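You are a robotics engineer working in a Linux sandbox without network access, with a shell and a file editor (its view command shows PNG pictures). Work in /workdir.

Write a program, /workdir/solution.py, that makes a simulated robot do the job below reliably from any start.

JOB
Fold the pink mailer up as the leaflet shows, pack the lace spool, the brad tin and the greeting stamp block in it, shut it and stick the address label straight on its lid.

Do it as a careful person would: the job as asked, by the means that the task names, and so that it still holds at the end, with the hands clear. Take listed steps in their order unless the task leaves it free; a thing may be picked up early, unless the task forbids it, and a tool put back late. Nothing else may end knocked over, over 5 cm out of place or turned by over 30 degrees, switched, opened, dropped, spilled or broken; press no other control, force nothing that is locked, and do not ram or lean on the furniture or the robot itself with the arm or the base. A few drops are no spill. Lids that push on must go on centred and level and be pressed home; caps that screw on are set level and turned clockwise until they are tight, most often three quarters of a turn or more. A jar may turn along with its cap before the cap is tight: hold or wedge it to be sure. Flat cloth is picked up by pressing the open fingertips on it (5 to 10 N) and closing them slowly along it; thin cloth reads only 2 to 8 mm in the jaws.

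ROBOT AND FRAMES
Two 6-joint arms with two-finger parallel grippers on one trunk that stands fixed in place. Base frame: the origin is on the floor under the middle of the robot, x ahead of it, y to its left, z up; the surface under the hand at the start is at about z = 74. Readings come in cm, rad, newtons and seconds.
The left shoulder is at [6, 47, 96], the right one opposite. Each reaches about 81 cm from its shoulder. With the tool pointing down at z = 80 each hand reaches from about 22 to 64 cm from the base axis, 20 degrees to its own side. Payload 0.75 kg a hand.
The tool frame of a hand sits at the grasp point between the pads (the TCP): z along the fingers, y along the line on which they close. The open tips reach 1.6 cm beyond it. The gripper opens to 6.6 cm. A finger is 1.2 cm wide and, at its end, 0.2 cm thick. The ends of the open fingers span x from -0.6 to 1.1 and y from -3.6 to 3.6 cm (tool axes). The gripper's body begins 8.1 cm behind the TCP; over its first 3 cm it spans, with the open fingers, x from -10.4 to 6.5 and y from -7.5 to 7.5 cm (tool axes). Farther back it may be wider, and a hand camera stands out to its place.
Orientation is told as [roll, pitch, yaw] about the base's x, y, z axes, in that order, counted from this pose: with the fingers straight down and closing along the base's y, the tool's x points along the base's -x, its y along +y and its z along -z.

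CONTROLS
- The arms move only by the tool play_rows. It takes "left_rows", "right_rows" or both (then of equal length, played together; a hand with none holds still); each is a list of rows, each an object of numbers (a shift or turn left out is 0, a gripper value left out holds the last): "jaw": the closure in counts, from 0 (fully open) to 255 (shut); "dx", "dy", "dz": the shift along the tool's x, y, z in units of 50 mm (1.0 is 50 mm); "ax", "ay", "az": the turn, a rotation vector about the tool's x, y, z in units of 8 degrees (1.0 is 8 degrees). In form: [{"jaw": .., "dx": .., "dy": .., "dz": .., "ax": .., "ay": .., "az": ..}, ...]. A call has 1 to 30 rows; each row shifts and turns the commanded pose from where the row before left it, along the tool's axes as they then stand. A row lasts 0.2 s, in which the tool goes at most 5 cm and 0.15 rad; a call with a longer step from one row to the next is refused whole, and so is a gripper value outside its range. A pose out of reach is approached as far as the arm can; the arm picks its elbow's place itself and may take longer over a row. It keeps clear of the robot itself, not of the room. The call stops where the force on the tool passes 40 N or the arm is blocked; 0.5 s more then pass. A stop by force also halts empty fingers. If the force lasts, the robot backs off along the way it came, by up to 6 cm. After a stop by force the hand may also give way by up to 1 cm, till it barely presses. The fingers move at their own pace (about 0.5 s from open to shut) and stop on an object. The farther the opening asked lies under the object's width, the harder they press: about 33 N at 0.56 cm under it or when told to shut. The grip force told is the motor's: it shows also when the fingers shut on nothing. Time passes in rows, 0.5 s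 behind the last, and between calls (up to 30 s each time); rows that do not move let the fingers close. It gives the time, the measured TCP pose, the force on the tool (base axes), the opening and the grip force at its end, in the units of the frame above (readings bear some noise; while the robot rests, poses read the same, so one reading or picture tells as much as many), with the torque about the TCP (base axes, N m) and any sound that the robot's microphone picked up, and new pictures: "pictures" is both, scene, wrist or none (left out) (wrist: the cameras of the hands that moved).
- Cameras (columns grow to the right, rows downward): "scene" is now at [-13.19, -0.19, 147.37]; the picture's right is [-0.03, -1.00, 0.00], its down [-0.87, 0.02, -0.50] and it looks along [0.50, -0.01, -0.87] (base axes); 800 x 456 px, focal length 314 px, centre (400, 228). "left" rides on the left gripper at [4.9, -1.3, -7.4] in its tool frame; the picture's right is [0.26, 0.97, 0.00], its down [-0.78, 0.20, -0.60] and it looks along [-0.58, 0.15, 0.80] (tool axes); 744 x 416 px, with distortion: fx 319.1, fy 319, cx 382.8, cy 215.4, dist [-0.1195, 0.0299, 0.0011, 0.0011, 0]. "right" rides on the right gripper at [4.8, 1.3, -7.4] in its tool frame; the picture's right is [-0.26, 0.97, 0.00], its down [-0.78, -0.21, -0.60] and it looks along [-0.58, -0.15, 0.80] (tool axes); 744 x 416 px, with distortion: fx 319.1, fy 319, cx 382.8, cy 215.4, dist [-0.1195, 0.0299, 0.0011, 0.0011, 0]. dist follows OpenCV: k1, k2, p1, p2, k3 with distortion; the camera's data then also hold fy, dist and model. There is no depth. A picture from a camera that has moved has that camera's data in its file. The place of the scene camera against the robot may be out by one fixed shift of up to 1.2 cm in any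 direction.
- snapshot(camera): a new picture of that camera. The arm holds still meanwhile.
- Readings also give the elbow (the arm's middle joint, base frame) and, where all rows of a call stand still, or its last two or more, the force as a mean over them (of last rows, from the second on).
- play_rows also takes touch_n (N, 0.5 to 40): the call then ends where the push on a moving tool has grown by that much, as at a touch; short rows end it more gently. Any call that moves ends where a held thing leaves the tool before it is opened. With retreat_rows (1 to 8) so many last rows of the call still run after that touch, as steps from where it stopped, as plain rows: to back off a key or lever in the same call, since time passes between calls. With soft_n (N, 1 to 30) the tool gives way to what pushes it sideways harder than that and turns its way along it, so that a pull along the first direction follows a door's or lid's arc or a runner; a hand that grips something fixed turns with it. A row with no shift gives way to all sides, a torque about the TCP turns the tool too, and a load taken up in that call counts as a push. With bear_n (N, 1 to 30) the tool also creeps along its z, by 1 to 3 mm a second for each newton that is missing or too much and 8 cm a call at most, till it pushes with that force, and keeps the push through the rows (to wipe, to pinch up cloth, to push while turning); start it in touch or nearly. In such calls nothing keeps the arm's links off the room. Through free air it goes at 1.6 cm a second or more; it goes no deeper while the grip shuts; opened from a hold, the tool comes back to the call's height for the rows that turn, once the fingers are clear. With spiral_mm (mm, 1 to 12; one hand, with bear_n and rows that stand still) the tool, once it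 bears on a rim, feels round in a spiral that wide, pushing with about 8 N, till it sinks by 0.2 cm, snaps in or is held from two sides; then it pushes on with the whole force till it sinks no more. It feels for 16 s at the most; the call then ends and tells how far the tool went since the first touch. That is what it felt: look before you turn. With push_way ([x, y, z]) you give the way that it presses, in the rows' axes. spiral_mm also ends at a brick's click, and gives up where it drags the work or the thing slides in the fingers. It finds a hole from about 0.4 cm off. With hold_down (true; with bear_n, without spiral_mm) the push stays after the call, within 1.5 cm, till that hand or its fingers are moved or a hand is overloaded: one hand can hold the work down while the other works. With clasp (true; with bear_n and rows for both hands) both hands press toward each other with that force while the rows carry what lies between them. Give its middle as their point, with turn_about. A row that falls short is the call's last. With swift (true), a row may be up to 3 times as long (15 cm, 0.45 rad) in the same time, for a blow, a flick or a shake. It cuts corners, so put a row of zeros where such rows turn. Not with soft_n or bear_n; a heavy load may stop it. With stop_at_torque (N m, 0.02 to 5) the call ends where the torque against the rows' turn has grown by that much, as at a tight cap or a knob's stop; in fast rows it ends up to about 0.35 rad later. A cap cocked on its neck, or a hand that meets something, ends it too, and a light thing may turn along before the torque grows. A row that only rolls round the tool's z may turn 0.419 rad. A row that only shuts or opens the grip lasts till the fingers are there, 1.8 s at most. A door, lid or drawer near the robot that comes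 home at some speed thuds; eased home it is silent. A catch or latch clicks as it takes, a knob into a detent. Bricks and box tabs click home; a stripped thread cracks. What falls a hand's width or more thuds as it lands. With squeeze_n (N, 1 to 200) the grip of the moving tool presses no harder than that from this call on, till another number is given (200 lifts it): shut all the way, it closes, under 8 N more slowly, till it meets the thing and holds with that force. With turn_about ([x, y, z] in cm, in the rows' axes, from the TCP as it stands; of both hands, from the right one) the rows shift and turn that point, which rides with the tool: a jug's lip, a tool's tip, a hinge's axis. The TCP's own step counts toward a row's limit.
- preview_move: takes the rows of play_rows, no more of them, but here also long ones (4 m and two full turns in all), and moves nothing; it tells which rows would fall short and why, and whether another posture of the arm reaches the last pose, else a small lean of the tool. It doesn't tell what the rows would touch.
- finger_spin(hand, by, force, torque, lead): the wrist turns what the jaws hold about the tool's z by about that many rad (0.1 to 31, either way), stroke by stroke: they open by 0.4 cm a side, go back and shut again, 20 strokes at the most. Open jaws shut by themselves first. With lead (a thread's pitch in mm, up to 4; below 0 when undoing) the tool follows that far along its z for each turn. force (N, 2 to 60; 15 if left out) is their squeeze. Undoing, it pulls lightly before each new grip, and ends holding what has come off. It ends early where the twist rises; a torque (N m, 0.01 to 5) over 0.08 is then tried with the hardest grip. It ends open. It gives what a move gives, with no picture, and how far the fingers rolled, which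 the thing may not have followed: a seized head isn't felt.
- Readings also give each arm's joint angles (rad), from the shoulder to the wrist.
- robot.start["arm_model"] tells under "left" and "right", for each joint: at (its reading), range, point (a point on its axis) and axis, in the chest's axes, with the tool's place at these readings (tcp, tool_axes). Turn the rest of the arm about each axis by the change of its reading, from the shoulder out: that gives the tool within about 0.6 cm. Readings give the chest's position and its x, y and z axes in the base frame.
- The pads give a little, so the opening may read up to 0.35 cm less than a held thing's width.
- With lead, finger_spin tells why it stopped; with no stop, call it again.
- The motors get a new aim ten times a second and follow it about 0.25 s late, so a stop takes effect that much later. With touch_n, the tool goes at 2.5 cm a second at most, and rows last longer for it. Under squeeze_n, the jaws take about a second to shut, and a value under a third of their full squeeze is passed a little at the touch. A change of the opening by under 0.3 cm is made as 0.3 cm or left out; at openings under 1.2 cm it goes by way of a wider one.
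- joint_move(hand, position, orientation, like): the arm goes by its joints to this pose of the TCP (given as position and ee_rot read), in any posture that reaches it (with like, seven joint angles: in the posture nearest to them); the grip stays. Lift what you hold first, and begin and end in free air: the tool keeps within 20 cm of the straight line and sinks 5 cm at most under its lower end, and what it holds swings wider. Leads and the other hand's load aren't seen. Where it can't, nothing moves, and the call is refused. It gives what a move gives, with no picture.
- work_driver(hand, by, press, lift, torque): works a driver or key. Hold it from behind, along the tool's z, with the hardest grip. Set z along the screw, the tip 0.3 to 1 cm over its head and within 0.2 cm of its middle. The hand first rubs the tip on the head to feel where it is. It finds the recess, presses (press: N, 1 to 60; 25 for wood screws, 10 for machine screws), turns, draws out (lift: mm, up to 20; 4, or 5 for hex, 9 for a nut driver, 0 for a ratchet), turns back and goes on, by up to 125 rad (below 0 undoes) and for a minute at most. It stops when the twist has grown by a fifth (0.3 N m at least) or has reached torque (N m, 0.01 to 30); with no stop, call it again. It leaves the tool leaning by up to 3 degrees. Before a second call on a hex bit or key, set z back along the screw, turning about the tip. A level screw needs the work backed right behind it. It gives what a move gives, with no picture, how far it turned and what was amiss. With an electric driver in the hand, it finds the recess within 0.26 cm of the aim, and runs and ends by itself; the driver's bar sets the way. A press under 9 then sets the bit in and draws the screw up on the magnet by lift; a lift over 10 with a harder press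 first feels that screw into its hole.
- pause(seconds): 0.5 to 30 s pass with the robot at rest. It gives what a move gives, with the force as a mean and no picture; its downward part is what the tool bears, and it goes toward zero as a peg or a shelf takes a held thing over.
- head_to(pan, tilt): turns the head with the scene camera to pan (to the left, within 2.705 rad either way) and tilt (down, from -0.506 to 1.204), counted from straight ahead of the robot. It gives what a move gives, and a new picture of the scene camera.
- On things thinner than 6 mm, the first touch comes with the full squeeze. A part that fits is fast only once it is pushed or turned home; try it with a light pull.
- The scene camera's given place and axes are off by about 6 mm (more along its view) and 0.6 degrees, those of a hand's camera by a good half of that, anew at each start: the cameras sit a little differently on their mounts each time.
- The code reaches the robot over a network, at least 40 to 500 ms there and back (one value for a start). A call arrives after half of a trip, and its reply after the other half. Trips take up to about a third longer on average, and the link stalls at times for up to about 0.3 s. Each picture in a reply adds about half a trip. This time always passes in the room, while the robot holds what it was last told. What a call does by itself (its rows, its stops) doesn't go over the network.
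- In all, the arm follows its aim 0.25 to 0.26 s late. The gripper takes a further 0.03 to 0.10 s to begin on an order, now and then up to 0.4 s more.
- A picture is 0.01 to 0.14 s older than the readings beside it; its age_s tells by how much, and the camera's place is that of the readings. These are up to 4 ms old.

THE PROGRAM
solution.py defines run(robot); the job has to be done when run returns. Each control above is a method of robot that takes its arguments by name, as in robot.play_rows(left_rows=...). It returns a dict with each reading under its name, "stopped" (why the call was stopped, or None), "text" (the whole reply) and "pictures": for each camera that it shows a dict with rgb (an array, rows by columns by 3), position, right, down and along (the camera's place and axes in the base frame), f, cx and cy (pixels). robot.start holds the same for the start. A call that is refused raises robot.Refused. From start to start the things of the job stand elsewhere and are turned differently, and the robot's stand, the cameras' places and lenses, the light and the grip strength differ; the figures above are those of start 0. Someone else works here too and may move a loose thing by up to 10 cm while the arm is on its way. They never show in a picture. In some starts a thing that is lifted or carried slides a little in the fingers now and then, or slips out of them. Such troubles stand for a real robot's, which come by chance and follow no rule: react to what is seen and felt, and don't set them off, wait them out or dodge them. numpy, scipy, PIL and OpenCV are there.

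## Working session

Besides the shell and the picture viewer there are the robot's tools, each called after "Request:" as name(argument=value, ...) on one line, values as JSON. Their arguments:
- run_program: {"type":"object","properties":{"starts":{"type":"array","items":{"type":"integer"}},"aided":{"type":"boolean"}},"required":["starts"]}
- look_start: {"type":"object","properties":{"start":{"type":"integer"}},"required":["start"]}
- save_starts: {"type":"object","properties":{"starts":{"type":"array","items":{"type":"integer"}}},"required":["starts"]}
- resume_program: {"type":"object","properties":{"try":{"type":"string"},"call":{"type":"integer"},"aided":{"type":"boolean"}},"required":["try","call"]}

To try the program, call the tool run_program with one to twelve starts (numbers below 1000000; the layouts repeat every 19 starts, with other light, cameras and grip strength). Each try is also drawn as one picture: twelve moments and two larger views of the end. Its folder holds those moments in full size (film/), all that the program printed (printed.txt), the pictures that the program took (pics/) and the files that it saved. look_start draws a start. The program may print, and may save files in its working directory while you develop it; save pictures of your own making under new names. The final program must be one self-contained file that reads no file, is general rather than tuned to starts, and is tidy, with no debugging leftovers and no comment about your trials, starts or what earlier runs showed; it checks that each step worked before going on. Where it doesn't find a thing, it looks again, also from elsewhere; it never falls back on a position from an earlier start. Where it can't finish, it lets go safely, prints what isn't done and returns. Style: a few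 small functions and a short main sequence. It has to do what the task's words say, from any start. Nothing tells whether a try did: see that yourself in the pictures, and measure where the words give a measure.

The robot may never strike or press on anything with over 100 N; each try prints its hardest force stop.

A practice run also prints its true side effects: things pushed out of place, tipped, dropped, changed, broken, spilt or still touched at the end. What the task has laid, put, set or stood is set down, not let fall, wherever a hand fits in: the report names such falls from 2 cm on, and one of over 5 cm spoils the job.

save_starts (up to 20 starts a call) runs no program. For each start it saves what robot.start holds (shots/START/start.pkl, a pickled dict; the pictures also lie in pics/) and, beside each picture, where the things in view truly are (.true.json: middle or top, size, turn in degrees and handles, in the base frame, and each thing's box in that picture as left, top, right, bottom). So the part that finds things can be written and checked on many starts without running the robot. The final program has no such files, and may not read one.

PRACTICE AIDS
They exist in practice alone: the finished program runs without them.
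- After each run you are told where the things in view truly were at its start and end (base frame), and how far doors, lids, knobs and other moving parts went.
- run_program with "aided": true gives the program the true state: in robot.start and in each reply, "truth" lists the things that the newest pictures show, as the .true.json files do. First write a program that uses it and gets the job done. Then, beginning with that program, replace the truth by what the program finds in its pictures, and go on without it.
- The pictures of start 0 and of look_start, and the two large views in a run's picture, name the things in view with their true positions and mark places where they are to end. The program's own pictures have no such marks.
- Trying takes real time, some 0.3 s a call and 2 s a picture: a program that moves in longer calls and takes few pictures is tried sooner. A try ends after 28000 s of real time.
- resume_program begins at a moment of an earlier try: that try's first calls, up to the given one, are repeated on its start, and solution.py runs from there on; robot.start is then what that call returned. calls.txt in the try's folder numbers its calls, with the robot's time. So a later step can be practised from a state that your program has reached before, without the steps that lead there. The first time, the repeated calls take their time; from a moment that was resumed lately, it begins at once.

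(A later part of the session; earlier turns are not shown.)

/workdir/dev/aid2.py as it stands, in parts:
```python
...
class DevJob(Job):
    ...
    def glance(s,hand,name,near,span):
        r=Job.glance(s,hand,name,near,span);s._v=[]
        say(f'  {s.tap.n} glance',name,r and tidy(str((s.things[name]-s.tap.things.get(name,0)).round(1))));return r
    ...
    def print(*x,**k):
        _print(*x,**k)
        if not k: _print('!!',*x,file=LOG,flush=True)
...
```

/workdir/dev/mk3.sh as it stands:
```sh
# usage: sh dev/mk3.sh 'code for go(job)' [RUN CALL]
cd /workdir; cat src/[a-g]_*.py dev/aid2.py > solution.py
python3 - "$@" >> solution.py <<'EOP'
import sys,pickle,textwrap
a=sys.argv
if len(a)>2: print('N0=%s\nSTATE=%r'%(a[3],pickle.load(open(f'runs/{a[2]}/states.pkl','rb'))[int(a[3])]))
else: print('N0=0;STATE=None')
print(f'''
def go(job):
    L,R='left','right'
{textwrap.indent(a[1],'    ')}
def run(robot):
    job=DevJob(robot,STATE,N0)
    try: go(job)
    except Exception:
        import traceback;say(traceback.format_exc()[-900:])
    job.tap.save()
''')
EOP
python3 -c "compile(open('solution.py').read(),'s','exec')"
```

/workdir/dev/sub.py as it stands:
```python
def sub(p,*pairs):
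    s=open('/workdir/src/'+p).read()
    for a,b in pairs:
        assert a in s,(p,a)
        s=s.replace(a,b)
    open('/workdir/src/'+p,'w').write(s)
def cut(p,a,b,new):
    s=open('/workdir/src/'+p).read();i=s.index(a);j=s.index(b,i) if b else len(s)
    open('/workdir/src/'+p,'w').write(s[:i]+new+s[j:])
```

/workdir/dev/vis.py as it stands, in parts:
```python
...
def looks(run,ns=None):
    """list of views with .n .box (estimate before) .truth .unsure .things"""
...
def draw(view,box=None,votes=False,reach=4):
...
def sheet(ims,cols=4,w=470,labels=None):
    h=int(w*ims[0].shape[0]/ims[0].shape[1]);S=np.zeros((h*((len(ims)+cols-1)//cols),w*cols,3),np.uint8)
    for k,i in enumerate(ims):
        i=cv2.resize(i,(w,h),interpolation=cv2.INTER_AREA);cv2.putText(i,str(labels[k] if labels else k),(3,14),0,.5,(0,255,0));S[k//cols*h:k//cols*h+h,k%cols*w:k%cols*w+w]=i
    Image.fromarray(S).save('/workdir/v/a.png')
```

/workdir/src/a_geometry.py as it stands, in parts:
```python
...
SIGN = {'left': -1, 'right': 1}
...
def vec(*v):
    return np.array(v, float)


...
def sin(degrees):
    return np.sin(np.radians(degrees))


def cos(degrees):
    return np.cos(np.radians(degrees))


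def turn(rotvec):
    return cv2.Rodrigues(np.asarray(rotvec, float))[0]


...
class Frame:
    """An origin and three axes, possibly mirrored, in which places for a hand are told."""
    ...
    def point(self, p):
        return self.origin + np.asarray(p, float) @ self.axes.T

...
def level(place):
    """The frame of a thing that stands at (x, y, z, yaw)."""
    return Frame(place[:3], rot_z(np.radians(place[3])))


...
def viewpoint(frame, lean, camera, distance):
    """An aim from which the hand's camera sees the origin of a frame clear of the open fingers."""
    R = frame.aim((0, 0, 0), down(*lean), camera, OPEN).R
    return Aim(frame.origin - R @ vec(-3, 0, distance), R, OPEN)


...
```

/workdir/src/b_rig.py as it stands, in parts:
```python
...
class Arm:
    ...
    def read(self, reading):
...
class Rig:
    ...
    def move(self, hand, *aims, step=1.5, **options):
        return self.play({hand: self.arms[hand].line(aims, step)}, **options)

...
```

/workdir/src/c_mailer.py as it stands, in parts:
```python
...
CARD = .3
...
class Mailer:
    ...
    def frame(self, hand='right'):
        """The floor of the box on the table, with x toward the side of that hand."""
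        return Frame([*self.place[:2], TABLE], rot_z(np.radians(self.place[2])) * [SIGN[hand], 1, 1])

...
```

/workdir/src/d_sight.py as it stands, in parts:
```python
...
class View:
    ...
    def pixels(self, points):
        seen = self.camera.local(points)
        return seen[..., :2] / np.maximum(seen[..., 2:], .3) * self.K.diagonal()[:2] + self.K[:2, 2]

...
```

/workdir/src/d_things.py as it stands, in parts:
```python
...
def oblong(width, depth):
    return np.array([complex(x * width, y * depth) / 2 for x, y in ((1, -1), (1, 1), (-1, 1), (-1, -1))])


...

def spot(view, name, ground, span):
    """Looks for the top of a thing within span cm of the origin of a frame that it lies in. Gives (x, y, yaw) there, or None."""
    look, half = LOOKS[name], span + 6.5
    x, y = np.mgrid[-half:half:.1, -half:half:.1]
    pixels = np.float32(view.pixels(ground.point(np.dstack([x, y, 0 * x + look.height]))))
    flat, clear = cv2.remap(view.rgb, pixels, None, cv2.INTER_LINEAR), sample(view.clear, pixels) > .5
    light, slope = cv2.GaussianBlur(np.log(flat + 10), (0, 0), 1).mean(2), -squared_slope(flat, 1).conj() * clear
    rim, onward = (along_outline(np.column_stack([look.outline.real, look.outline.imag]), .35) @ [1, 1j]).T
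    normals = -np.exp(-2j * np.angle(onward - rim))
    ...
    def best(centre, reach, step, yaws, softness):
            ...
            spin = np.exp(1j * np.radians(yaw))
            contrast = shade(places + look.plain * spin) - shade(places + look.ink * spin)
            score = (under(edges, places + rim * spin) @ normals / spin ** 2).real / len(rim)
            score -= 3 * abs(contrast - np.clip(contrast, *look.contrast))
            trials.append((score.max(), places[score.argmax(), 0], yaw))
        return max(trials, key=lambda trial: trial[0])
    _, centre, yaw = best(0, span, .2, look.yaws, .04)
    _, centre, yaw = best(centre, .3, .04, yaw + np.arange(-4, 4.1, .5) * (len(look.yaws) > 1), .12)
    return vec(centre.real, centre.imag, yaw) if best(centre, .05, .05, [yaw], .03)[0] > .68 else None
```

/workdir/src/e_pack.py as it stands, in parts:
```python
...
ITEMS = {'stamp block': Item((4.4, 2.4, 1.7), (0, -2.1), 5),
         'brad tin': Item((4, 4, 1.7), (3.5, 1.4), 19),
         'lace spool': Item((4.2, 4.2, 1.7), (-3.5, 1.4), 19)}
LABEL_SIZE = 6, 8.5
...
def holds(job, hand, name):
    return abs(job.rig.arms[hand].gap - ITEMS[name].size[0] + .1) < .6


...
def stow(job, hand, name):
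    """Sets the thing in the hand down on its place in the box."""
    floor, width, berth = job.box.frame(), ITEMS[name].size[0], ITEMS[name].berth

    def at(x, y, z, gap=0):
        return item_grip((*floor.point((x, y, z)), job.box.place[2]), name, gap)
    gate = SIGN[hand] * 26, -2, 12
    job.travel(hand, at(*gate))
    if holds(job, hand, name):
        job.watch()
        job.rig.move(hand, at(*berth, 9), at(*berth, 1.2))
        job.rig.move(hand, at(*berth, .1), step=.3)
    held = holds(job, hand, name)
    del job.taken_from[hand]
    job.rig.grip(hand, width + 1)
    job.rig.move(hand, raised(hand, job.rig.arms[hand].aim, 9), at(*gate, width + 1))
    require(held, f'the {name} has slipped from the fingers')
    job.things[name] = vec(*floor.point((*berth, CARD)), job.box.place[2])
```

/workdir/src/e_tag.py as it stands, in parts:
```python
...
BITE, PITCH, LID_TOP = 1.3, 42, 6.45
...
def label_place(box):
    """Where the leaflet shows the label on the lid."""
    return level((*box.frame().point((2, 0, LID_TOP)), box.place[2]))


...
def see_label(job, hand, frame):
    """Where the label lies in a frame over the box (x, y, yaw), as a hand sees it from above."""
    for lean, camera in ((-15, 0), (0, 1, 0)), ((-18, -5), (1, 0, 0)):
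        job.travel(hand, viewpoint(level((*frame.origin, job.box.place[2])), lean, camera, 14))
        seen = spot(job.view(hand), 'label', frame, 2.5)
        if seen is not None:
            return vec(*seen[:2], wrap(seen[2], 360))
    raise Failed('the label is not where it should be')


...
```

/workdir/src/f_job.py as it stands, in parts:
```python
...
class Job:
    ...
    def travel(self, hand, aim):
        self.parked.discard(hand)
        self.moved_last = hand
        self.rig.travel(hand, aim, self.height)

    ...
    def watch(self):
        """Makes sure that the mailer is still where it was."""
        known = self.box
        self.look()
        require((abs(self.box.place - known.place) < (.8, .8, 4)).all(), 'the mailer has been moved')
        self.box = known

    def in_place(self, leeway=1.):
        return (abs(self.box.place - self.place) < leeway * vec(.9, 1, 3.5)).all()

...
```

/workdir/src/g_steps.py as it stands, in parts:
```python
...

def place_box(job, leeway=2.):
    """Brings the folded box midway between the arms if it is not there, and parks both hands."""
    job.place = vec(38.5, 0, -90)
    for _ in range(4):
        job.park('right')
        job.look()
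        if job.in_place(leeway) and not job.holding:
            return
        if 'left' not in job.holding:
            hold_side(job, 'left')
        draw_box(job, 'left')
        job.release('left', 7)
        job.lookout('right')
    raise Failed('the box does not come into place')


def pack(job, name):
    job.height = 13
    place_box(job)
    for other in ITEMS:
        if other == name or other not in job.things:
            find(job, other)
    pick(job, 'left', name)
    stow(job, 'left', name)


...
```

```bash
cd /workdir
for x in "25 410 440" "29 432 460" "26 288 304" "33 300 322"; do set -- $x; echo "## $1"; awk -v a=$2 -v b=$3 '{n=$1+0; if(n==0) n=p; p=n; if(n>=a&&n<=b) print}' runs/084_start$1/out.txt | grep -v "restate" | cut -c1-190; done
```

```text
## 25
410 take_label.grip l [28.2 -6.5 9.4] e[-0.3 0.4 0.6] F[-1 0 -5] w0.0 |  
411 stick_label.take_label l [28.2 -7.9 16] e[-0.2 0 0.5] F[0 0 -3] w0.0 |  label[35.8 29.9 87.7 -95]t47 
  412 glance label False
  413 look r a0.96 [0 -0.7 -0.3] bw=89/91 llw=90/103 rlw=90/103
414 tr l [-2.2 -1.2 13.6] e[-0.2 -0.4 0.1] F[-1 0 2] w0.0 |  label[40 -0.8 85.4 -94]t49 
  415 look r a0.90 [0 -0.7 -0.3] bw=89/91 llw=90/103 rlw=90/103
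416 tr r [5.1 4.3 23.7] e[-0.1 -0.2 0.2] F[6 -6 -2] w6.6 |  
418 tr r [8.9 2.1 22.4] e[0 -0.1 0.2] F[-6 6 1] w6.6 |  label[40 -0.7 85.1 -94]t47 
!! the label: the label is not where it should be
420 withdraw.release r [9 2 22.6] e[0.1 -0.1 0.2] F[-6 5 1] w6.6 |  
421 release.grip r [9 2 22.6] e[0.1 -0.1 0.2] F[-5 4 0] w6.6 |  
422 withdraw.release r [10.8 2.6 28.3] e[0 0 0.3] F[-1 1 -3] w6.6 |  
423 tr r [22.5 0.8 19.2] e[0.2 -0.1 0.2] F[-3 5 0] w6.6 |  
  424 look r a0.87 [0 -0.6 -0.3] bw=89/91 llw=90/103 rlw=90/103
425 tr l [-2.3 -1.1 13.9] e[-0.3 -0.2 0.3] F[-1 -1 1] w0.0 |  label[40 -0.9 85.5 -95]t52 
  426 look r a0.90 [0 -0.7 -0.3] bw=89/91 llw=90/103 rlw=90/103
427 tr r [5 4.2 23.3] e[-0.3 -0.3 -0.1] F[7 -5 -2] w6.6 |  label[40.2 -0.8 85.4 -95]t47 
  note [-0.24 -0.4   0.5 ]
429 tr r [9.1 3 12.6] e[0.1 0 0.1] F[-1 1 2] w0.0 |  
430 stick_label.lay_label l [-2.3 -2.6 7.6] e[-0.1 0 0.1] F[-2 1 2] w0.0 |  label[39.6 -0.9 81.5 -94]t2 
431 lay_label.press_label r [2 2.8 6.7] e[-0.5 0.3 1.4] F[-1 1 13] w0.0 |  box[39.5 1 -94 0] label[39.5 -0.9 81.3 -94]t2 
432 lay_label.grip l [-2.3 -2.7 7.2] e[-0.1 -0.1 -0.2] F[1 1 1] w1.0 |  label[39.3 -0.9 81 -94]t2 
433 stick_label.lay_label l [-2.4 -5.5 8.1] e[-0.2 0.1 0.2] F[-6 2 -3] w1.0 |  label[39.2 -0.9 80.4 -94]t2 
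434 stick_label.lay_label l [-2.2 -5.6 15.6] e[0 0 0.2] F[-1 0 -3] w1.0 |  
435 lay_label.unpin r [4.1 3.6 12.3] e[0 0 0.1] F[-7 6 -2] w0.0 |  
== 19 pressing the label on from call 435
436 tr l [21.4 -3.1 19.3] e[-0.1 0 0.3] F[-3 6 0] w6.6 |  
  437 look l a0.93 [-0.1 -0.6 -0.4] bw=88/91 llw=90/103 rlw=90/103
438 rub_label.press_label r [2 0.5 6.6] e[-0.5 0.3 1.3] F[2 -1 14] w0.0 |  
439 finish_label.rub_label r [1.9 0.5 8.2] e[-0.1 0 0.2] F[-1 1 -3] w0.0 |  
440 rub_label.press_label r [2.1 -2.9 6.5] e[-0.4 0.1 1.1] F[4 -1 11] w0.0 |  
## 29
432 take_label.grip l [29.9 5.7 9.3] e[-0.1 0.2 0.5] F[0 0 -3] w0.0 |  
433 stick_label.take_label l [29.8 4.5 16] e[-0.2 0.1 0.4] F[-1 0 -2] w0.0 |  label[44.8 29.9 87.7 -93]t47 
  434 glance label False
  435 look r a0.95 [-0.7 0.1 0.4] bw=89/91 llw=90/103 rlw=90/103
436 tr l [-2.1 -1 13.8] e[-0.1 -0.2 0.2] F[-1 -1 1] w0.0 |  label[38.6 -1.9 85.5 -91]t48 
  437 look r a0.83 [-0.7 0.1 0.5] bw=89/91 llw=90/103 rlw=90/103
438 tr r [5.3 4.5 23.6] e[0.1 0 0.1] F[5 -5 -3] w6.6 |  label[38.6 -1.8 85.3 -91]t47 
440 tr r [9.1 2.2 22.3] e[0.2 0 0.1] F[-6 5 1] w6.6 |  
!! the label: the label is not where it should be
442 withdraw.release r [9.1 2.2 22.4] e[0.1 0 0.1] F[-4 5 0] w6.6 |  
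443 release.grip r [9.1 2.2 22.4] e[0.1 0 0.1] F[-5 4 0] w6.6 |  
444 withdraw.release r [11.1 2.6 28.1] e[0.1 -0.1 0.1] F[0 1 -3] w6.6 |  
445 tr r [22.3 1.8 19] e[0.1 -0.1 0] F[-3 5 0] w6.6 |  
  446 look r a0.83 [-0.7 0 0.3] bw=89/91 llw=90/103 rlw=90/103
447 tr l [-2.1 -1 13.6] e[-0.1 -0.1 0.1] F[-1 0 2] w0.0 |  
  448 look r a0.83 [-0.7 0.1 0.4] bw=89/91 llw=90/103 rlw=90/103
449 tr r [5.2 4.3 23.4] e[0 -0.2 0] F[5 -4 -2] w6.6 |  
  note [-0.2   0.16  0.5 ]
451 tr r [9 3.1 12.5] e[0 0.1 0] F[-1 1 2] w0.0 |  
452 stick_label.lay_label l [-2.1 -2.5 7.5] e[0.1 0 0.1] F[0 0 2] w0.0 |  label[38 -1.9 81.3 -91]t5 
453 lay_label.press_label r [2 2.8 6.8] e[-0.4 0.3 1.4] F[5 -3 14] w0.0 |  
454 lay_label.grip l [-2 -2.6 7.3] e[0.2 0 -0.1] F[2 0 1] w1.0 |  label[37.8 -1.9 81 -91]t2 
455 stick_label.lay_label l [-2.1 -5.5 8.1] e[0 0 0.2] F[-7 2 -4] w1.0 |  label[37.7 -1.9 80.5 -91]t2 
456 stick_label.lay_label l [-2.3 -5.6 15.8] e[-0.1 0 0.4] F[0 1 -3] w1.0 |  
457 lay_label.unpin r [4.2 3.6 12.2] e[0.1 0 0] F[-4 4 -3] w0.0 |  
== 19 pressing the label on from call 457
458 tr l [21.9 1.4 19.3] e[0 -0.1 0.3] F[-3 5 0] w6.6 |  
  459 look l a0.96 [-0.7 0.2 -0.1] bw=90/91 llw=90/103 rlw=90/103
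460 rub_label.press_label r [2 0.6 6.7] e[-0.5 0.3 1.2] F[0 1 16] w0.0 |  
## 26
288 tr l [36.8 -6.9 23.5] e[0.2 -0.1 0.1] F[-2 3 1] w6.6 |  
  289 glance brad tin [0.1 -0.2 0 97]
290 tr l [36.8 -7 23.5] e[0.2 -0.1 0.1] F[-2 3 1] w6.6 |  
  291 glance lace spool [0 -0.2 0 -83]
292 tr l [33.5 -4.8 7.7] e[0.1 0 -0.3] F[0 1 2] w6.6 |  
  293 glance stamp block [0.2 -0.3 0 181]
294 pack.pick l [33.5 -4.7 3.7] e[0.1 -0.1 -0.3] F[-1 1 1] w6.6 |  block[33.5 30.8 74.4 -96]t0 
295 pack.pick l [33.5 -4.7 2.3] e[0.1 -0.1 1.4] F[1 -1 2] w6.6 |  stopped in row 6 (left hand): the force on the tool changed by as much as was as
!! packing the stamp block: the fingers do not get round the stamp block
296 withdraw.release l [33.5 -4.7 2.3] e[0 0 0] F[0 -1 12] w6.6 |  
297 release.grip l [33.5 -4.7 2.3] e[0 0 0] F[0 -1 1] w6.6 |  
298 withdraw.release l [33.4 -5.1 8.7] e[-0.2 0.1 0.4] F[0 0 -3] w6.6 |  
299 tr l [33.4 -5.2 13.4] e[-0.1 0 0.4] F[0 -1 -3] w6.6 |  
301 tr l [21.8 -0.3 18.9] e[0 -0.2 -0.1] F[2 -3 -1] w6.6 |  
  303 look lr a0.93 [0 -0.2 -0.3] 
304 tr l [36.6 -4.6 23.8] e[0 -0.1 0.4] F[-1 4 1] w6.6 |  
## 33
300 stow.grip l [0.1 -2.2 0.5] e[0.1 -0.1 0] F[0 0 2] w5.4 |  
301 pack.stow l [26.1 -1.9 12.8] e[0.1 0.1 0.3] F[-3 3 0] w5.4 |  
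== 12 packing the brad tin from call 301
  302 look r a0.93 [0.4 -0.3 0.2] 
303 tr l [28 -5.8 23.7] e[0.1 0 0.3] F[-1 2 -1] w6.6 |  
  304 glance brad tin [0.3 -0.2 0 92]
305 tr l [24.8 -5.7 7.6] e[0.3 0.1 -0.3] F[-1 1 2] w6.6 |  
  306 glance brad tin [0.3 -0.3 0 92]
307 pack.pick l [24.6 -5.8 3.9] e[0.1 0 0] F[-1 1 2] w6.0 |  tin[36.3 29.2 74.4 -94]t0 
308 pack.pick l [24.6 -5.9 0.8] e[0.1 -0.1 -0.2] F[2 -2 3] w6.0 |  tin[38.6 31.6 74.4 -92]t0 
309 pick.grip l [24.3 -6.2 0.8] e[-0.2 -0.4 -0.1] F[1 -4 5] w0.0 |  
!! packing the brad tin: the fingers missed the brad tin
310 withdraw.release l [24.3 -6.2 0.8] e[0 0 0] F[-1 1 4] w0.0 |  
311 release.grip l [24.2 -6.4 0.8] e[-0.1 -0.2 0] F[1 -2 3] w2.5 |  
312 withdraw.release l [22.3 -5.5 6.6] e[0 0.2 0.2] F[1 1 -2] w2.5 |  
313 tr l [22 0 19.3] e[0.2 0 0.3] F[-3 5 0] w6.6 |  
  315 look lr a0.89 [0.3 -0.3 0.4] 
316 tr l [28.1 -5.7 23.4] e[0.4 0 0] F[-1 2 0] w6.6 |  
  317 glance brad tin [0.3 -0.2 0 92]
318 tr l [31 0.7 7.8] e[-0.1 0.1 -0.1] F[0 2 1] w6.6 |  
  319 glance brad tin [0.3 -0.2 0 92]
320 pack.pick l [31.1 0.6 3.8] e[0 -0.1 -0.2] F[0 1 2] w6.0 |  
321 pack.pick l [31.1 0.6 0.9] e[-0.1 0 -0.1] F[2 -5 9] w6.0 |  
322 pick.grip l [31.3 0.9 0.9] e[0.2 0.2 -0.1] F[2 -2 5] w3.9/14 |  
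```

```bash
cd /workdir && grep -o "^[0-9]* .*block\[[^]]*\]t[0-9]*" runs/084_start26/out.txt | sed -E 's/^([0-9]+).*(block\[[^]]*\]t[0-9]*)/\1 \2/' | head -8; cat dev/vis.py; cat src/d_sight.py | head -70
```

```text
294 block[33.5 30.8 74.4 -96]t0
311 block[33.6 30.6 85.9 -97]t1
312 block[36.5 26.3 85.9 -91]t0
314 block[36.4 0.3 75.9 -91]t0
315 block[36.4 0.4 74.4 -91]t0
347 block[36.2 0.6 74.2 -91]t0
355 block[36.4 0.6 74.4 -91]t0
378 block[36.4 0.6 74.6 -90]t0
import glob,pickle,time,sys
exec(''.join(open(f).read() for f in sorted(glob.glob('/workdir/src/[a-g]_*.py'))))
np.set_printoptions(precision=2,suppress=True,linewidth=170)
from PIL import Image
def short(n): return ''.join(w[0] for w in n.split())
class Rec: pass
def looks(run,ns=None):
    """list of views with .n .box (estimate before) .truth .unsure .things"""
    out=[]
    for d in pickle.load(open(f'/workdir/runs/{run}/looks.pkl','rb')):
        if ns is not None and d['n'] not in ns: continue
        arms={}
        for h in HANDS: arms[h]=Arm.__new__(Arm);arms[h].__dict__=dict(d['arms'][h])
        pic=dict(d['pic']);pic['rgb']=cv2.imdecode(pic['rgb'],1)
        v=View(pic,arms[d['hand']],arms[OTHER[d['hand']]]);v.n=d['n'];v.hand=d['hand'];v.unsure=d['unsure'];v.things=d['things'];v.pic=pic;v.other=arms[OTHER[d['hand']]]
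        v.box=Mailer(0,0,0);v.box.__dict__=pickle.loads(d['box'])
        T=d['ang'];v.truth=None
        if 'box' in T:
            v.truth=Mailer(*T['box'][:3]);v.truth.angles.update({n:a for n,a in T.items() if n!='box'})
        out.append(v)
    return out
def draw(view,box=None,votes=False,reach=4):
    im=view.rgb.copy();im[~view.clear]=im[~view.clear]*.6+(0,0,60)
    if votes: im=np.dstack([128+127*view.votes]*3)
    im=np.ascontiguousarray(im.astype(np.uint8))
    if box is not None:
        for f in box.faces(CORNERS,view.camera.origin): cv2.polylines(im,[np.int32(16*np.clip(view.pixels(f),-1e4,1e4))],True,(0,90,255),1,cv2.LINE_AA,4)
        if reach:
            for p in view.edges(box,reach).pixels: cv2.circle(im,np.int32(16*p),24,(0,200,0),-1,cv2.LINE_AA,4)
    return im
def sheet(ims,cols=4,w=470,labels=None):
    h=int(w*ims[0].shape[0]/ims[0].shape[1]);S=np.zeros((h*((len(ims)+cols-1)//cols),w*cols,3),np.uint8)
    for k,i in enumerate(ims):
        i=cv2.resize(i,(w,h),interpolation=cv2.INTER_AREA);cv2.putText(i,str(labels[k] if labels else k),(3,14),0,.5,(0,255,0));S[k//cols*h:k//cols*h+h,k%cols*w:k%cols*w+w]=i
    Image.fromarray(S).save('/workdir/v/a.png')


# ---------------------------------------------------------------- seeing the mailer

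class View:
    """A picture from a hand, freed of distortion, with what each pixel says for or against the mailer."""

    def __init__(self, picture, arm, other):
        K = np.array([[picture['f'], 0, picture['cx']], [0, picture['fy'], picture['cy']], [0, 0, 1]])
        height, width, _ = picture['rgb'].shape
        self.K = K + [[0, 0, 52], [0, 0, 32], [0, 0, 0]]
        maps = cv2.initUndistortRectifyMap(K, np.array(picture['dist'], float), None, self.K, (width + 104, height + 64), cv2.CV_32FC1)
        self.rgb = cv2.remap(picture['rgb'], *maps, cv2.INTER_LINEAR).astype(np.float32)
        self.arm, self.q, (p, R) = arm, arm.q, arm.pose
        self.mount = Frame(R.T @ (picture['position'] - p), R.T @ np.column_stack([picture[k] for k in ('right', 'down', 'along')]))
        self.locate()
        robot = self.cover([DECK, *arm.body()[:2], *other.body()], convex=True) | (self.rgb.max(2) == 0)
        self.clear = cv2.dilate(robot, np.ones((13, 13))) == 0
        smooth = cv2.GaussianBlur(self.rgb, (0, 0), .8)
        glare = np.clip(smooth[..., 0] / 8 - 30.5, 0, 1) * np.clip(55 / (256 - smooth[..., 1]) - 1, 0, 3)
        self.pink, bright = smooth @ np.float32([1, -2, 1]) / (smooth.sum(2) + 30) * (1 + glare), smooth.max(2) > 75
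        self.pink -= min(.05, np.percentile(self.pink[bright], 25))
        self.votes = np.clip((self.pink - .06) / .035, -1, 1) * (self.clear & (bright | (self.pink > .25)))
        slope = squared_slope(self.rgb, 1.3) * self.clear
        self.lines = slope / (abs(slope) + .025 ** 2)

    def locate(self):
        """Works out where the camera was, by the arm's calibration."""
        (p, R), error = self.arm.true_pose(self.q), self.arm.mount
        self.camera = Frame(p + R @ (self.mount.origin + error[:3]), R @ turn(error[3:]) @ self.mount.axes)

    def pixels(self, points):
        seen = self.camera.local(points)
        return seen[..., :2] / np.maximum(seen[..., 2:], .3) * self.K.diagonal()[:2] + self.K[:2, 2]

    def cover(self, shapes, convex=False):
        """The pixels that some polygons, or the hulls of some sets of points, take up."""
        mask = np.zeros(self.rgb.shape[:2], np.uint8)
        for shape in shapes:
            if convex:
                shape = shape[self.camera.local(shape)[:, 2] > .3]
            if len(shape):
                corners = np.int32(16 * np.clip(self.pixels(shape), -2e4, 2e4))
                cv2.fillPoly(mask, [cv2.convexHull(corners) if convex else corners], 1, shift=4)
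        return mask

    def silhouette(self, box):
        return self.cover(box.faces(CORNERS, self.camera.origin))

    def rim(self, box):
        return self.pixels(np.vstack(box.faces(RIMS, self.camera.origin)))

    def outline_match(self, box, name):
        """How many points of a panel's outline lie on a line of the picture that runs their way."""
        rim = self.pixels(box.faces({name: RIMS[name]}, self.camera.origin)[0])
        lines = sample(self.lines.real, rim[:, 0]) + 1j * sample(self.lines.imag, rim[:, 0])
        return -(lines * np.exp(-2j * np.angle((rim[:, 1] - rim[:, 0]) @ [1, 1j]))).real.sum()

    def edges(self, box, reach):
        """Pairs points of the mailer's expected silhouette with colour edges within some pixels of them."""
        rim, mask = self.rim(box), self.silhouette(box)
        points, normals = rim[:, 0], (rim[:, 1] - rim[:, 0]) @ [[0, 1], [-1, 0]]
        normals /= np.linalg.norm(normals, axis=1, keepdims=True) + 1e-9
        normals *= np.where(sample(mask, points + 3 * normals) > .5, -1, 1)[:, None]
        steps = np.arange(-reach - 5, reach + 6)
        lines = points[:, None] + steps[:, None] * normals[:, None]
        pink, votes, inside = (sample(image, lines) for image in (self.pink, self.votes, mask))
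        before, after = inside[:, reach + 2] > .5, inside[:, reach + 8:reach + 11].max(1) < .5
        outer = before & after & (abs(votes[:, [reach + 1, reach + 10]]).min(1) > .1)
        drop = pink[:, 4:-6] - pink[:, 6:-4]
```

```bash
cd /workdir && cat > /tmp/l1.py <<'E'
exec(open('dev/vis.py').read())
import re
src=open('src/d_things.py').read().replace("    return vec(centre.real, centre.imag, yaw) if best(centre, .05, .05, [yaw], .03)[0] > .68 else None","    sc=best(centre, .05, .05, [yaw], .03)[0];return vec(centre.real, centre.imag, yaw, sc)")
exec(src)
ims=[];lab=[]
for st in (25,26,27,29,30,32,33,35,36,47):
    run=f'084_start{st}';L=open(f'runs/{run}/out.txt').read()
    a=int(re.search(r'== 18 the label from call (\d+)',L)[1]);b=int(re.search(r'== 19 .* from call (\d+)',L)[1])
    seen={int(n) for n in re.findall(r'^  (\d+) (?:look|glance)',L,re.M)}
    for v in looks(run,set(range(a,b))):
        if v.hand=='right' and v.n not in seen and v.n+1 not in seen:
            lid=label_place(v.box);hang=PITCH+3
            middle = lid.point(vec(0, 1 - cos(hang), sin(hang)) * LABEL_SIZE[1] / 2 + (0, 0, 2))
            F=Frame(middle, lid.axes @ turn((-np.radians(hang), 0, 0)))
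            r=spot(v,'label',F,2.5);t=v.things['label']
            print(st,v.n,r,'true-mid',(vec(*t[:2],t[2])-middle).round(1))
            if st in(25,29):
                im=draw(v);o=oblong(6,8.5)*np.exp(1j*np.radians(r[2]))+r[0]+1j*r[1]
                cv2.polylines(im,[np.int32(v.pixels(F.point(np.c_[o.real,o.imag,0*o.real])))],True,(0,255,0),1);ims.append(im[40:440,150:750]);lab.append(f'{st}:{v.n}')
sheet(ims,3,520,lab)
E
python3 /tmp/l1.py
```

```text
25 417 [-0.28 -0.6   1.    0.65] true-mid [-0.7  1.  -0.2]
25 419 [  0.16   1.8  178.     0.44] true-mid [-0.7  1.1 -0.4]
25 428 [-0.24 -0.4   0.5   0.71] true-mid [-0.5  0.9 -0.1]
26 438 [-0.2  -0.16  0.    0.76] true-mid [-0.1  0.4 -0.2]
27 426 [ 0.08 -0.24  0.    0.74] true-mid [ 0.2  0.  -0.5]
29 439 [-0.08  0.08  0.5   0.6 ] true-mid [ 0.6  0.  -0.2]
29 441 [ 0.04 -0.04 -0.5   0.68] true-mid [ 0.6  0.  -0.3]
29 450 [-0.2   0.16  0.5   0.73] true-mid [ 0.6  0.1 -0.3]
30 413 [ 0.4  -0.2   0.5   0.74] true-mid [-0.8  0.  -0.3]
32 429 [-0.4  -0.24  0.    0.82] true-mid [0.  0.5 0. ]
33 433 [-0.2  -0.48  0.    0.69] true-mid [-0.8  0.6 -0.5]
35 426 [ 0.24 -0.56 -0.5   0.73] true-mid [-0.9 -0.6 -0.3]
36 433 [ 0.   -0.44  0.    0.77] true-mid [-0.3 -0.1 -0.2]
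47 411 [ 0.24 -0.52 -1.    0.75] true-mid [-1.  -0.3 -0.3]
```

View /workdir/v/a.png

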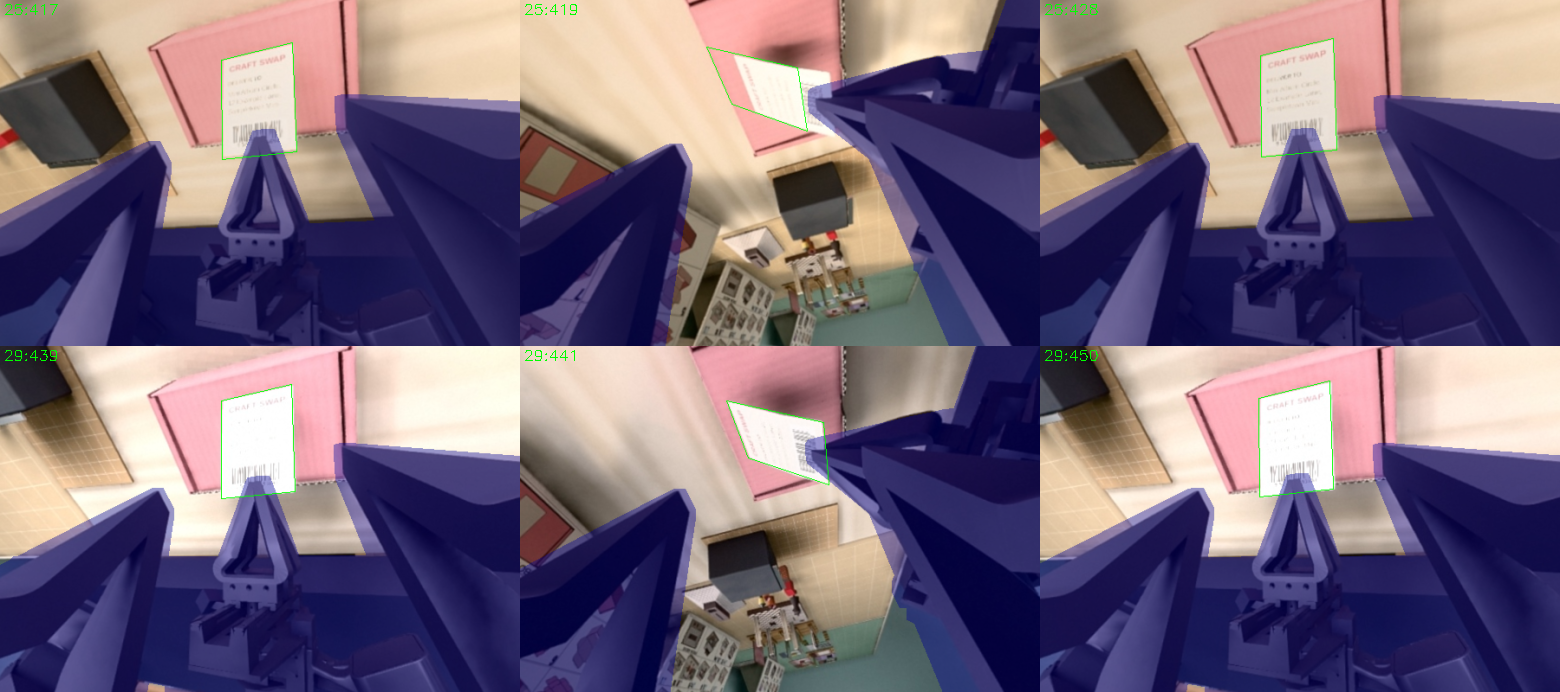

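```bash
cd /workdir && python3 - <<'E'
import pickle,glob,re,numpy as np
np.set_printoptions(precision=1,suppress=True)
L=pickle.load(open('runs/084_start26/log.pkl','rb'));last=None
for d in L:
    for t in d['r'].get('truth',[]):
        if 'stamp' in t['name'] and d['n']<300 and t['centre']!=last: print(d['n'],t['centre'],t['yaw']);last=t['centre']
for r in sorted(glob.glob('runs/08[34]_start*')):
    try: L={d['n']:d for d in pickle.load(open(r+'/log.pkl','rb'))}
    except Exception: continue
    T=open(r+'/out.txt').read();o=[]
    for s in (12,15,17,18):
        m=re.search(rf'== {s} .* from call (\d+)',T)
        if m: n=max(k for k in L if k<=int(m[1]));o.append(np.array(L[n]['ang']['box'][:3]))
    print(r[5:],*o)
E
sed -n '/^def hold_side/,$p' src/e_fold.py
```

```text
1 [33.9, 33.9, 75.3] -97.0
294 [33.5, 30.8, 75.3] -96.0
083_start22 [ 39.1  -0.2 -91. ] [ 39.2  -0.3 -90. ] [ 39.6  -0.2 -90. ] [ 37.2  -0.3 -90. ]
083_start23 [ 39.   -0.2 -90. ] [ 38.7  -0.1 -90. ] [ 38.9   0.1 -90. ] [ 36.6  -0.2 -92. ]
083_start37 [ 39.    0.3 -89. ] [ 39.2   0.6 -89. ] [ 39.    0.4 -90. ] [ 37.2   0.3 -91. ]
084_start25 [ 38.5   0.7 -90. ] [ 38.5   1.1 -91. ] [ 39.    0.9 -92. ] [ 39.6   1.  -95. ]
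084_start26 [ 38.5   0.4 -90. ] [ 38.4   0.7 -91. ] [ 38.5   0.8 -91. ] [ 37.2   0.6 -92. ]
084_start27 [ 39.4  -0.1 -89. ] [ 39.1   0.5 -90. ] [ 39.2   0.3 -89. ] [ 36.9   0.5 -89. ]
084_start29 [ 39.4   0.  -91. ] [ 39.4   0.3 -91. ] [ 39.7   0.4 -90. ] [ 37.5   0.1 -91. ]
084_start30 [ 38.4   0.8 -89. ] [ 38.5   1.  -90. ] [ 38.6   0.8 -90. ] [ 36.   1. -90.]
084_start31
084_start32 [ 38.8   0.7 -89. ] [ 38.7   1.2 -90. ] [ 38.9   0.9 -90. ] [ 37.2   0.7 -90. ]
084_start33 [ 38.2   0.5 -90. ] [ 37.5   0.4 -87. ] [ 37.3   0.4 -87. ] [ 36.4   0.2 -91. ]
084_start34 [ 38.8  -0.7 -90. ] [ 38.6  -0.5 -89. ] [ 38.7  -0.4 -89. ]
084_start35 [ 38.3  -0.3 -91. ] [ 38.2   0.1 -91. ] [ 38.4   0.4 -90. ] [ 36.7   0.  -93. ]
084_start36 [ 39.2  -0.7 -89. ] [ 39.  -1. -88.] [ 39.   -0.9 -88. ] [ 36.5  -1.4 -87. ]
084_start47 [ 38.4  -0.3 -91. ] [ 38.4   0.  -91. ] [ 38.9   0.2 -89. ] [ 37.3   0.4 -90. ]
def hold_side(job, hand):
    """Takes the box by a finished side."""
    job.approach(hand, side_grip(job.box, hand, 3))
    job.rig.grip(hand, 0)
    job.rig.move(hand, pushing(hand, side_grip(job.box, hand), vec(0, 0, -4)), step=.3)


def draw_box(job, hand):
    """Draws the box, by the side that a hand holds, to its working place."""
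    job.rig.move(hand, side_grip(job.box, hand), side_grip(Mailer(*job.place), hand), step=.8)
    job.box.place = job.place.copy()
    job.rig.move(hand, pushing(hand, side_grip(job.box, hand), vec(0, 0, -4)), step=.3)


SIDE = INNER_END + .25 - HALF_WIDTH
FRONT_EDGE = (-3.5, -HALF_DEPTH), (0, -1), (1, 0, 0)
FRONT_CREASE = (3.5, -HALF_DEPTH), (0, -1), (-1, 0, 0), (-35, 0)
EAR_EDGE = (EAR_X, 7.6), (1, 0), (0, -1, 0), (0, 5)
EAR_CREASE = (EAR_X, 8), (1, 0), (0, -1, 0), (-25, 0), 0
```

```bash
cd /workdir && python3 - <<'E'
exec(open('dev/sub.py').read())
sub('d_things.py',("def spot(view, name, ground, span):","def spot(view, name, ground, span, least=.68):"),("[0] > .68 else","[0] > least else"))
sub('e_tag.py',("'label', frame, 2.5)","'label', frame, 2.5, least=.55)"))
sub('e_pack.py',("""        job.watch()
        job.rig.move(hand, at(*berth, 9), at(*berth, 1.2))
        job.rig.move(hand, at(*berth, .1), step=.3)
""","""        job.watch()
    for z, step in (9, 1.5), (1.2, 1.5), (.1, .3):
        if holds(job, hand, name):
            job.rig.move(hand, at(*berth, z), step=step)
"""))
s=open('src/e_pack.py').read()+'''

def lies_in_box(job, hand, name):
    """Looks whether a thing that got away has landed in the box."""
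    floor = job.box.frame().point((0, 0, CARD))
    job.travel(hand, viewpoint(level((*floor, 0)), (0, 20 * SIGN[hand]), (0, 1, 0), 25))
    return job.glance(hand, name, floor, 7)
'''
open('src/e_pack.py','w').write(s)
sub('g_steps.py',("def place_box(job, leeway=2.):","def place_box(job):"),("vec(38.5, 0, -90)","vec(38, 0, -90)"),("job.in_place(leeway) and","job.in_place(1.6) and"),
("""    place_box(job)
    for other in ITEMS:
""","""    place_box(job)
    if job.retries and lies_in_box(job, 'left', name):
        return
    for other in ITEMS:
"""))
E
cat /tmp/d2.py | head -30; python3 /tmp/d2.py 11 0 5 2>&1 | tail -24; grep -n "^== 1[1-4]" runs/084_start33/out.txt
```

```text
exec(open('dev/dry.py').read())
a=int(sys.argv[1])
for n in map(int,sys.argv[2:] or range(19)):
    print(n,show(report(whole(n),a)),flush=True)
Traceback (most recent call last):
  File "/tmp/d2.py", line 4, in <module>
    print(n,show(report(whole(n),a)),flush=True)
                        ~~~~~^^^
  File "<string>", line 78, in whole
  File "<string>", line 1560, in stick_label
  File "<string>", line 1210, in lay_label
  File "<string>", line 1193, in see_label
TypeError: <lambda>() got an unexpected keyword argument 'least'
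262:== 11 packing the stamp block from call 273
290:== 12 packing the brad tin from call 301
319:== 13 packing the lace spool from call 329
335:== 14 the tuck flap from call 344
```

```bash
cd /workdir && grep -n "spot" dev/dry.py | cut -c1-160; sed -i -E 's/(spot=lambda [^:]*):/\1,**k:/' dev/dry.py; python3 /tmp/d2.py 11 0 5 12 2>&1 | tail -24 | cut -c1-400
```

```text
50:spot=lambda *a:vec(0,0,0)
0 11l lookout* tf=1.0; 14l hold_front* lfe=1.0,low=1.0,lwt=0.6,liw=0.6; 15r pinch_wing* rlw=0.9; 16r hold_front* tf=-0.0,rlw=-0.1,rfe=1.0,row=1.0,rwt=0.6,riw=0.6; 16l pinch_wing* llw=0.9; 17r lower_lid* tf=0.9
5 11l lookout* tf=1.0; 14l hold_front* lfe=1.0,low=1.0,lwt=0.6,liw=0.6; 15r pinch_wing* rlw=0.9; 16r hold_front* tf=-0.0,rlw=-0.1,rfe=1.0,row=1.0,rwt=0.6,riw=0.6; 16l pinch_wing* llw=0.9; 17r lower_lid* tf=0.9
12 11l lookout* tf=1.0; 14l hold_front* lfe=1.0,low=1.0,lwt=0.6,liw=0.6; 15r pinch_wing* rlw=0.9; 16r hold_front* tf=-0.0,rlw=-0.1,rfe=1.0,row=1.0,rwt=0.6,riw=0.6; 16l pinch_wing* llw=0.9; 17r lower_lid* tf=0.9
```

```bash
cd /workdir && sh dev/mk3.sh 'global holds
real=holds;cnt={}
def holds(job,hand,name):
    cnt[name]=cnt.get(name,0)+1
    if (name,cnt[name]) in (("stamp block",4),("brad tin",2)):
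        say("!! simulated slip",name);job.rig.grip(hand,6.6);job.rig.grip(hand,0,squeeze=15)
    return real(job,hand,name)
steps(job,11)' 084_start33 273
```

```text
(no output)
```

Request:
resume_program(try="084_start33", call=273, aided=true)

```text
start 33: the program ran to its end; ended at 1078 s after 201 calls; force stops 0; side effects: swap stamp was dropped, not set down; greeting stamp block was let fall 8 cm into its place; picture: runs/092_start33/film.png
truly, at the start (base frame, cm): pink mailer middle [30.9, -3.5, 74.1], turned -83.0 degrees; lace spool middle [32.7, 34.3, 75.3], turned 88.0 degrees; pink mailer inside top [31.3, -3.4, 74.3], turned -83.0 degrees; brad tin middle [32.4, 24.9, 75.3], turned -92.0 degrees; greeting stamp block middle [37.5, 29.4, 75.3], turned -92.0 degrees; address label middle [44.4, 29.2, 82.0], turned -92.0 degrees; pink mailer left outer wall middle [29.3, 8.9, 74.1], turned to -0.0 degrees (shut 90.0, open 0.0); pink mailer left front ear middle [20.8, 6.8, 74.1], turned to -0.0 degrees (shut 90.0, open 0.0); pink mailer left wall top middle [28.8, 12.4, 74.1], turned to 0.0 degrees (shut 90.0, open 0.0); pink mailer front wall middle [22.2, -4.6, 74.1], turned to 0.0 degrees (shut 90.0, open 0.0); pink mailer left back ear middle [38.0, 9.1, 74.1], turned to 0.0 degrees (shut 90.0, open 0.0); pink mailer back wall middle [39.6, -2.3, 74.1], turned to -0.0 degrees (shut 90.0, open 0.0); pink mailer left inner wall middle [28.4, 15.8, 74.1], turned to 0.0 degrees (shut 90.0, open 0.0); pink mailer left lid wing middle [46.9, 9.2, 74.1], turned to 0.0 degrees (shut 90.0, open 0.0); pink mailer right outer wall middle [32.5, -15.9, 74.1], turned to -0.0 degrees (shut 90.0, open 0.0); pink mailer right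 front ear middle [23.8, -16.0, 74.1], turned to -0.0 degrees (shut 90.0, open 0.0)
truly, at the end (base frame, cm): address label middle [36.8, -1.2, 80.4], turned -88.0 degrees; pink mailer left wall top middle [36.7, 9.9, 80.5], turned to 90.1 degrees (shut 90.0, open 0.0); pink mailer right wall top middle [36.9, -8.1, 80.5], turned to 84.4 degrees (shut 90.0, open 0.0); label feeder middle [48.4, 29.1, 78.2], turned -92.0 degrees; pink mailer left outer wall middle [36.7, 10.3, 77.3], turned to 89.6 degrees (shut 90.0, open 0.0); pink mailer right outer wall middle [36.9, -8.4, 77.3], turned to 89.6 degrees (shut 90.0, open 0.0); pink mailer left inner wall middle [36.7, 9.5, 77.4], turned to 89.2 degrees (shut 90.0, open 0.0); pink mailer right inner wall middle [36.9, -7.7, 77.4], turned to 95.0 degrees (shut 90.0, open 0.0); pink mailer left lid wing middle [36.8, 8.6, 78.0], turned to 102.8 degrees (shut 90.0, open 0.0); brown project board middle [42.3, 29.3, 74.2], turned -92.0 degrees; pink mailer right lid wing middle [37.0, -6.8, 77.9], turned to 102.9 degrees (shut 90.0, open 0.0); pink mailer lid middle [36.8, 0.9, 80.2], turned to 91.5 degrees (shut 90.0, open 0.0); pink t-shirt middle [45.8, -40.4, 77.3], its own corners (two of the hem, then the upper outer ends) [[43.4, -43.3, 74.1], [44.4, -37.4, 74.1], [42.8, -31.5, 74.1], [50.4, -45.0, 74.1]], the middle of its top edge [47.2, -37.7, 80.0], 19% lying open; brick chimney middle [45.5, 41.5, 75.7], turned -82.0 degrees; pink mailer back wall middle [42.4, 1.0, 77.3], turned to 90.9 degrees (shut 90.0, open 0.0); pink mailer front wall middle [31.1, 0.8, 77.3], turned to 89.4 degrees (shut 90.0, open 0.0)
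truly, parts that move: pink mailer left outer wall turns from 90 (shut) to 0 (open) degrees: -0 at the start, -0 to 90.4 on the way, 89.6 at the end; pink mailer left front ear turns from 90 (shut) to 0 (open) degrees: -0 at the start, -61.5 to 152.5 on the way, 89.5 at the end; pink mailer left wall top turns from 90 (shut) to 0 (open) degrees: 0 at the start, 0 to 98.5 on the way, 90.1 at the end; pink mailer front wall turns from 90 (shut) to 0 (open) degrees: 0 at the start, 0 to 155.8 on the way, 89.4 at the end; pink mailer left back ear turns from 90 (shut) to 0 (open) degrees: 0 at the start, 0 to 157.6 on the way, 89.5 at the end; pink mailer back wall turns from 90 (shut) to 0 (open) degrees: -0 at the start, -0 to 91.2 on the way, 90.9 at the end; pink mailer left inner wall turns from 90 (shut) to 0 (open) degrees: 0 at the start, 0 to 110.5 on the way, 89.2 at the end; pink mailer left lid wing turns from 90 (shut) to 0 (open) degrees: 0 at the start, 0 to 172 on the way, 102.8 at the end
packing the stamp block: the stamp block has slipped from the fingers
packing the brad tin: the fingers missed the brad tin
```

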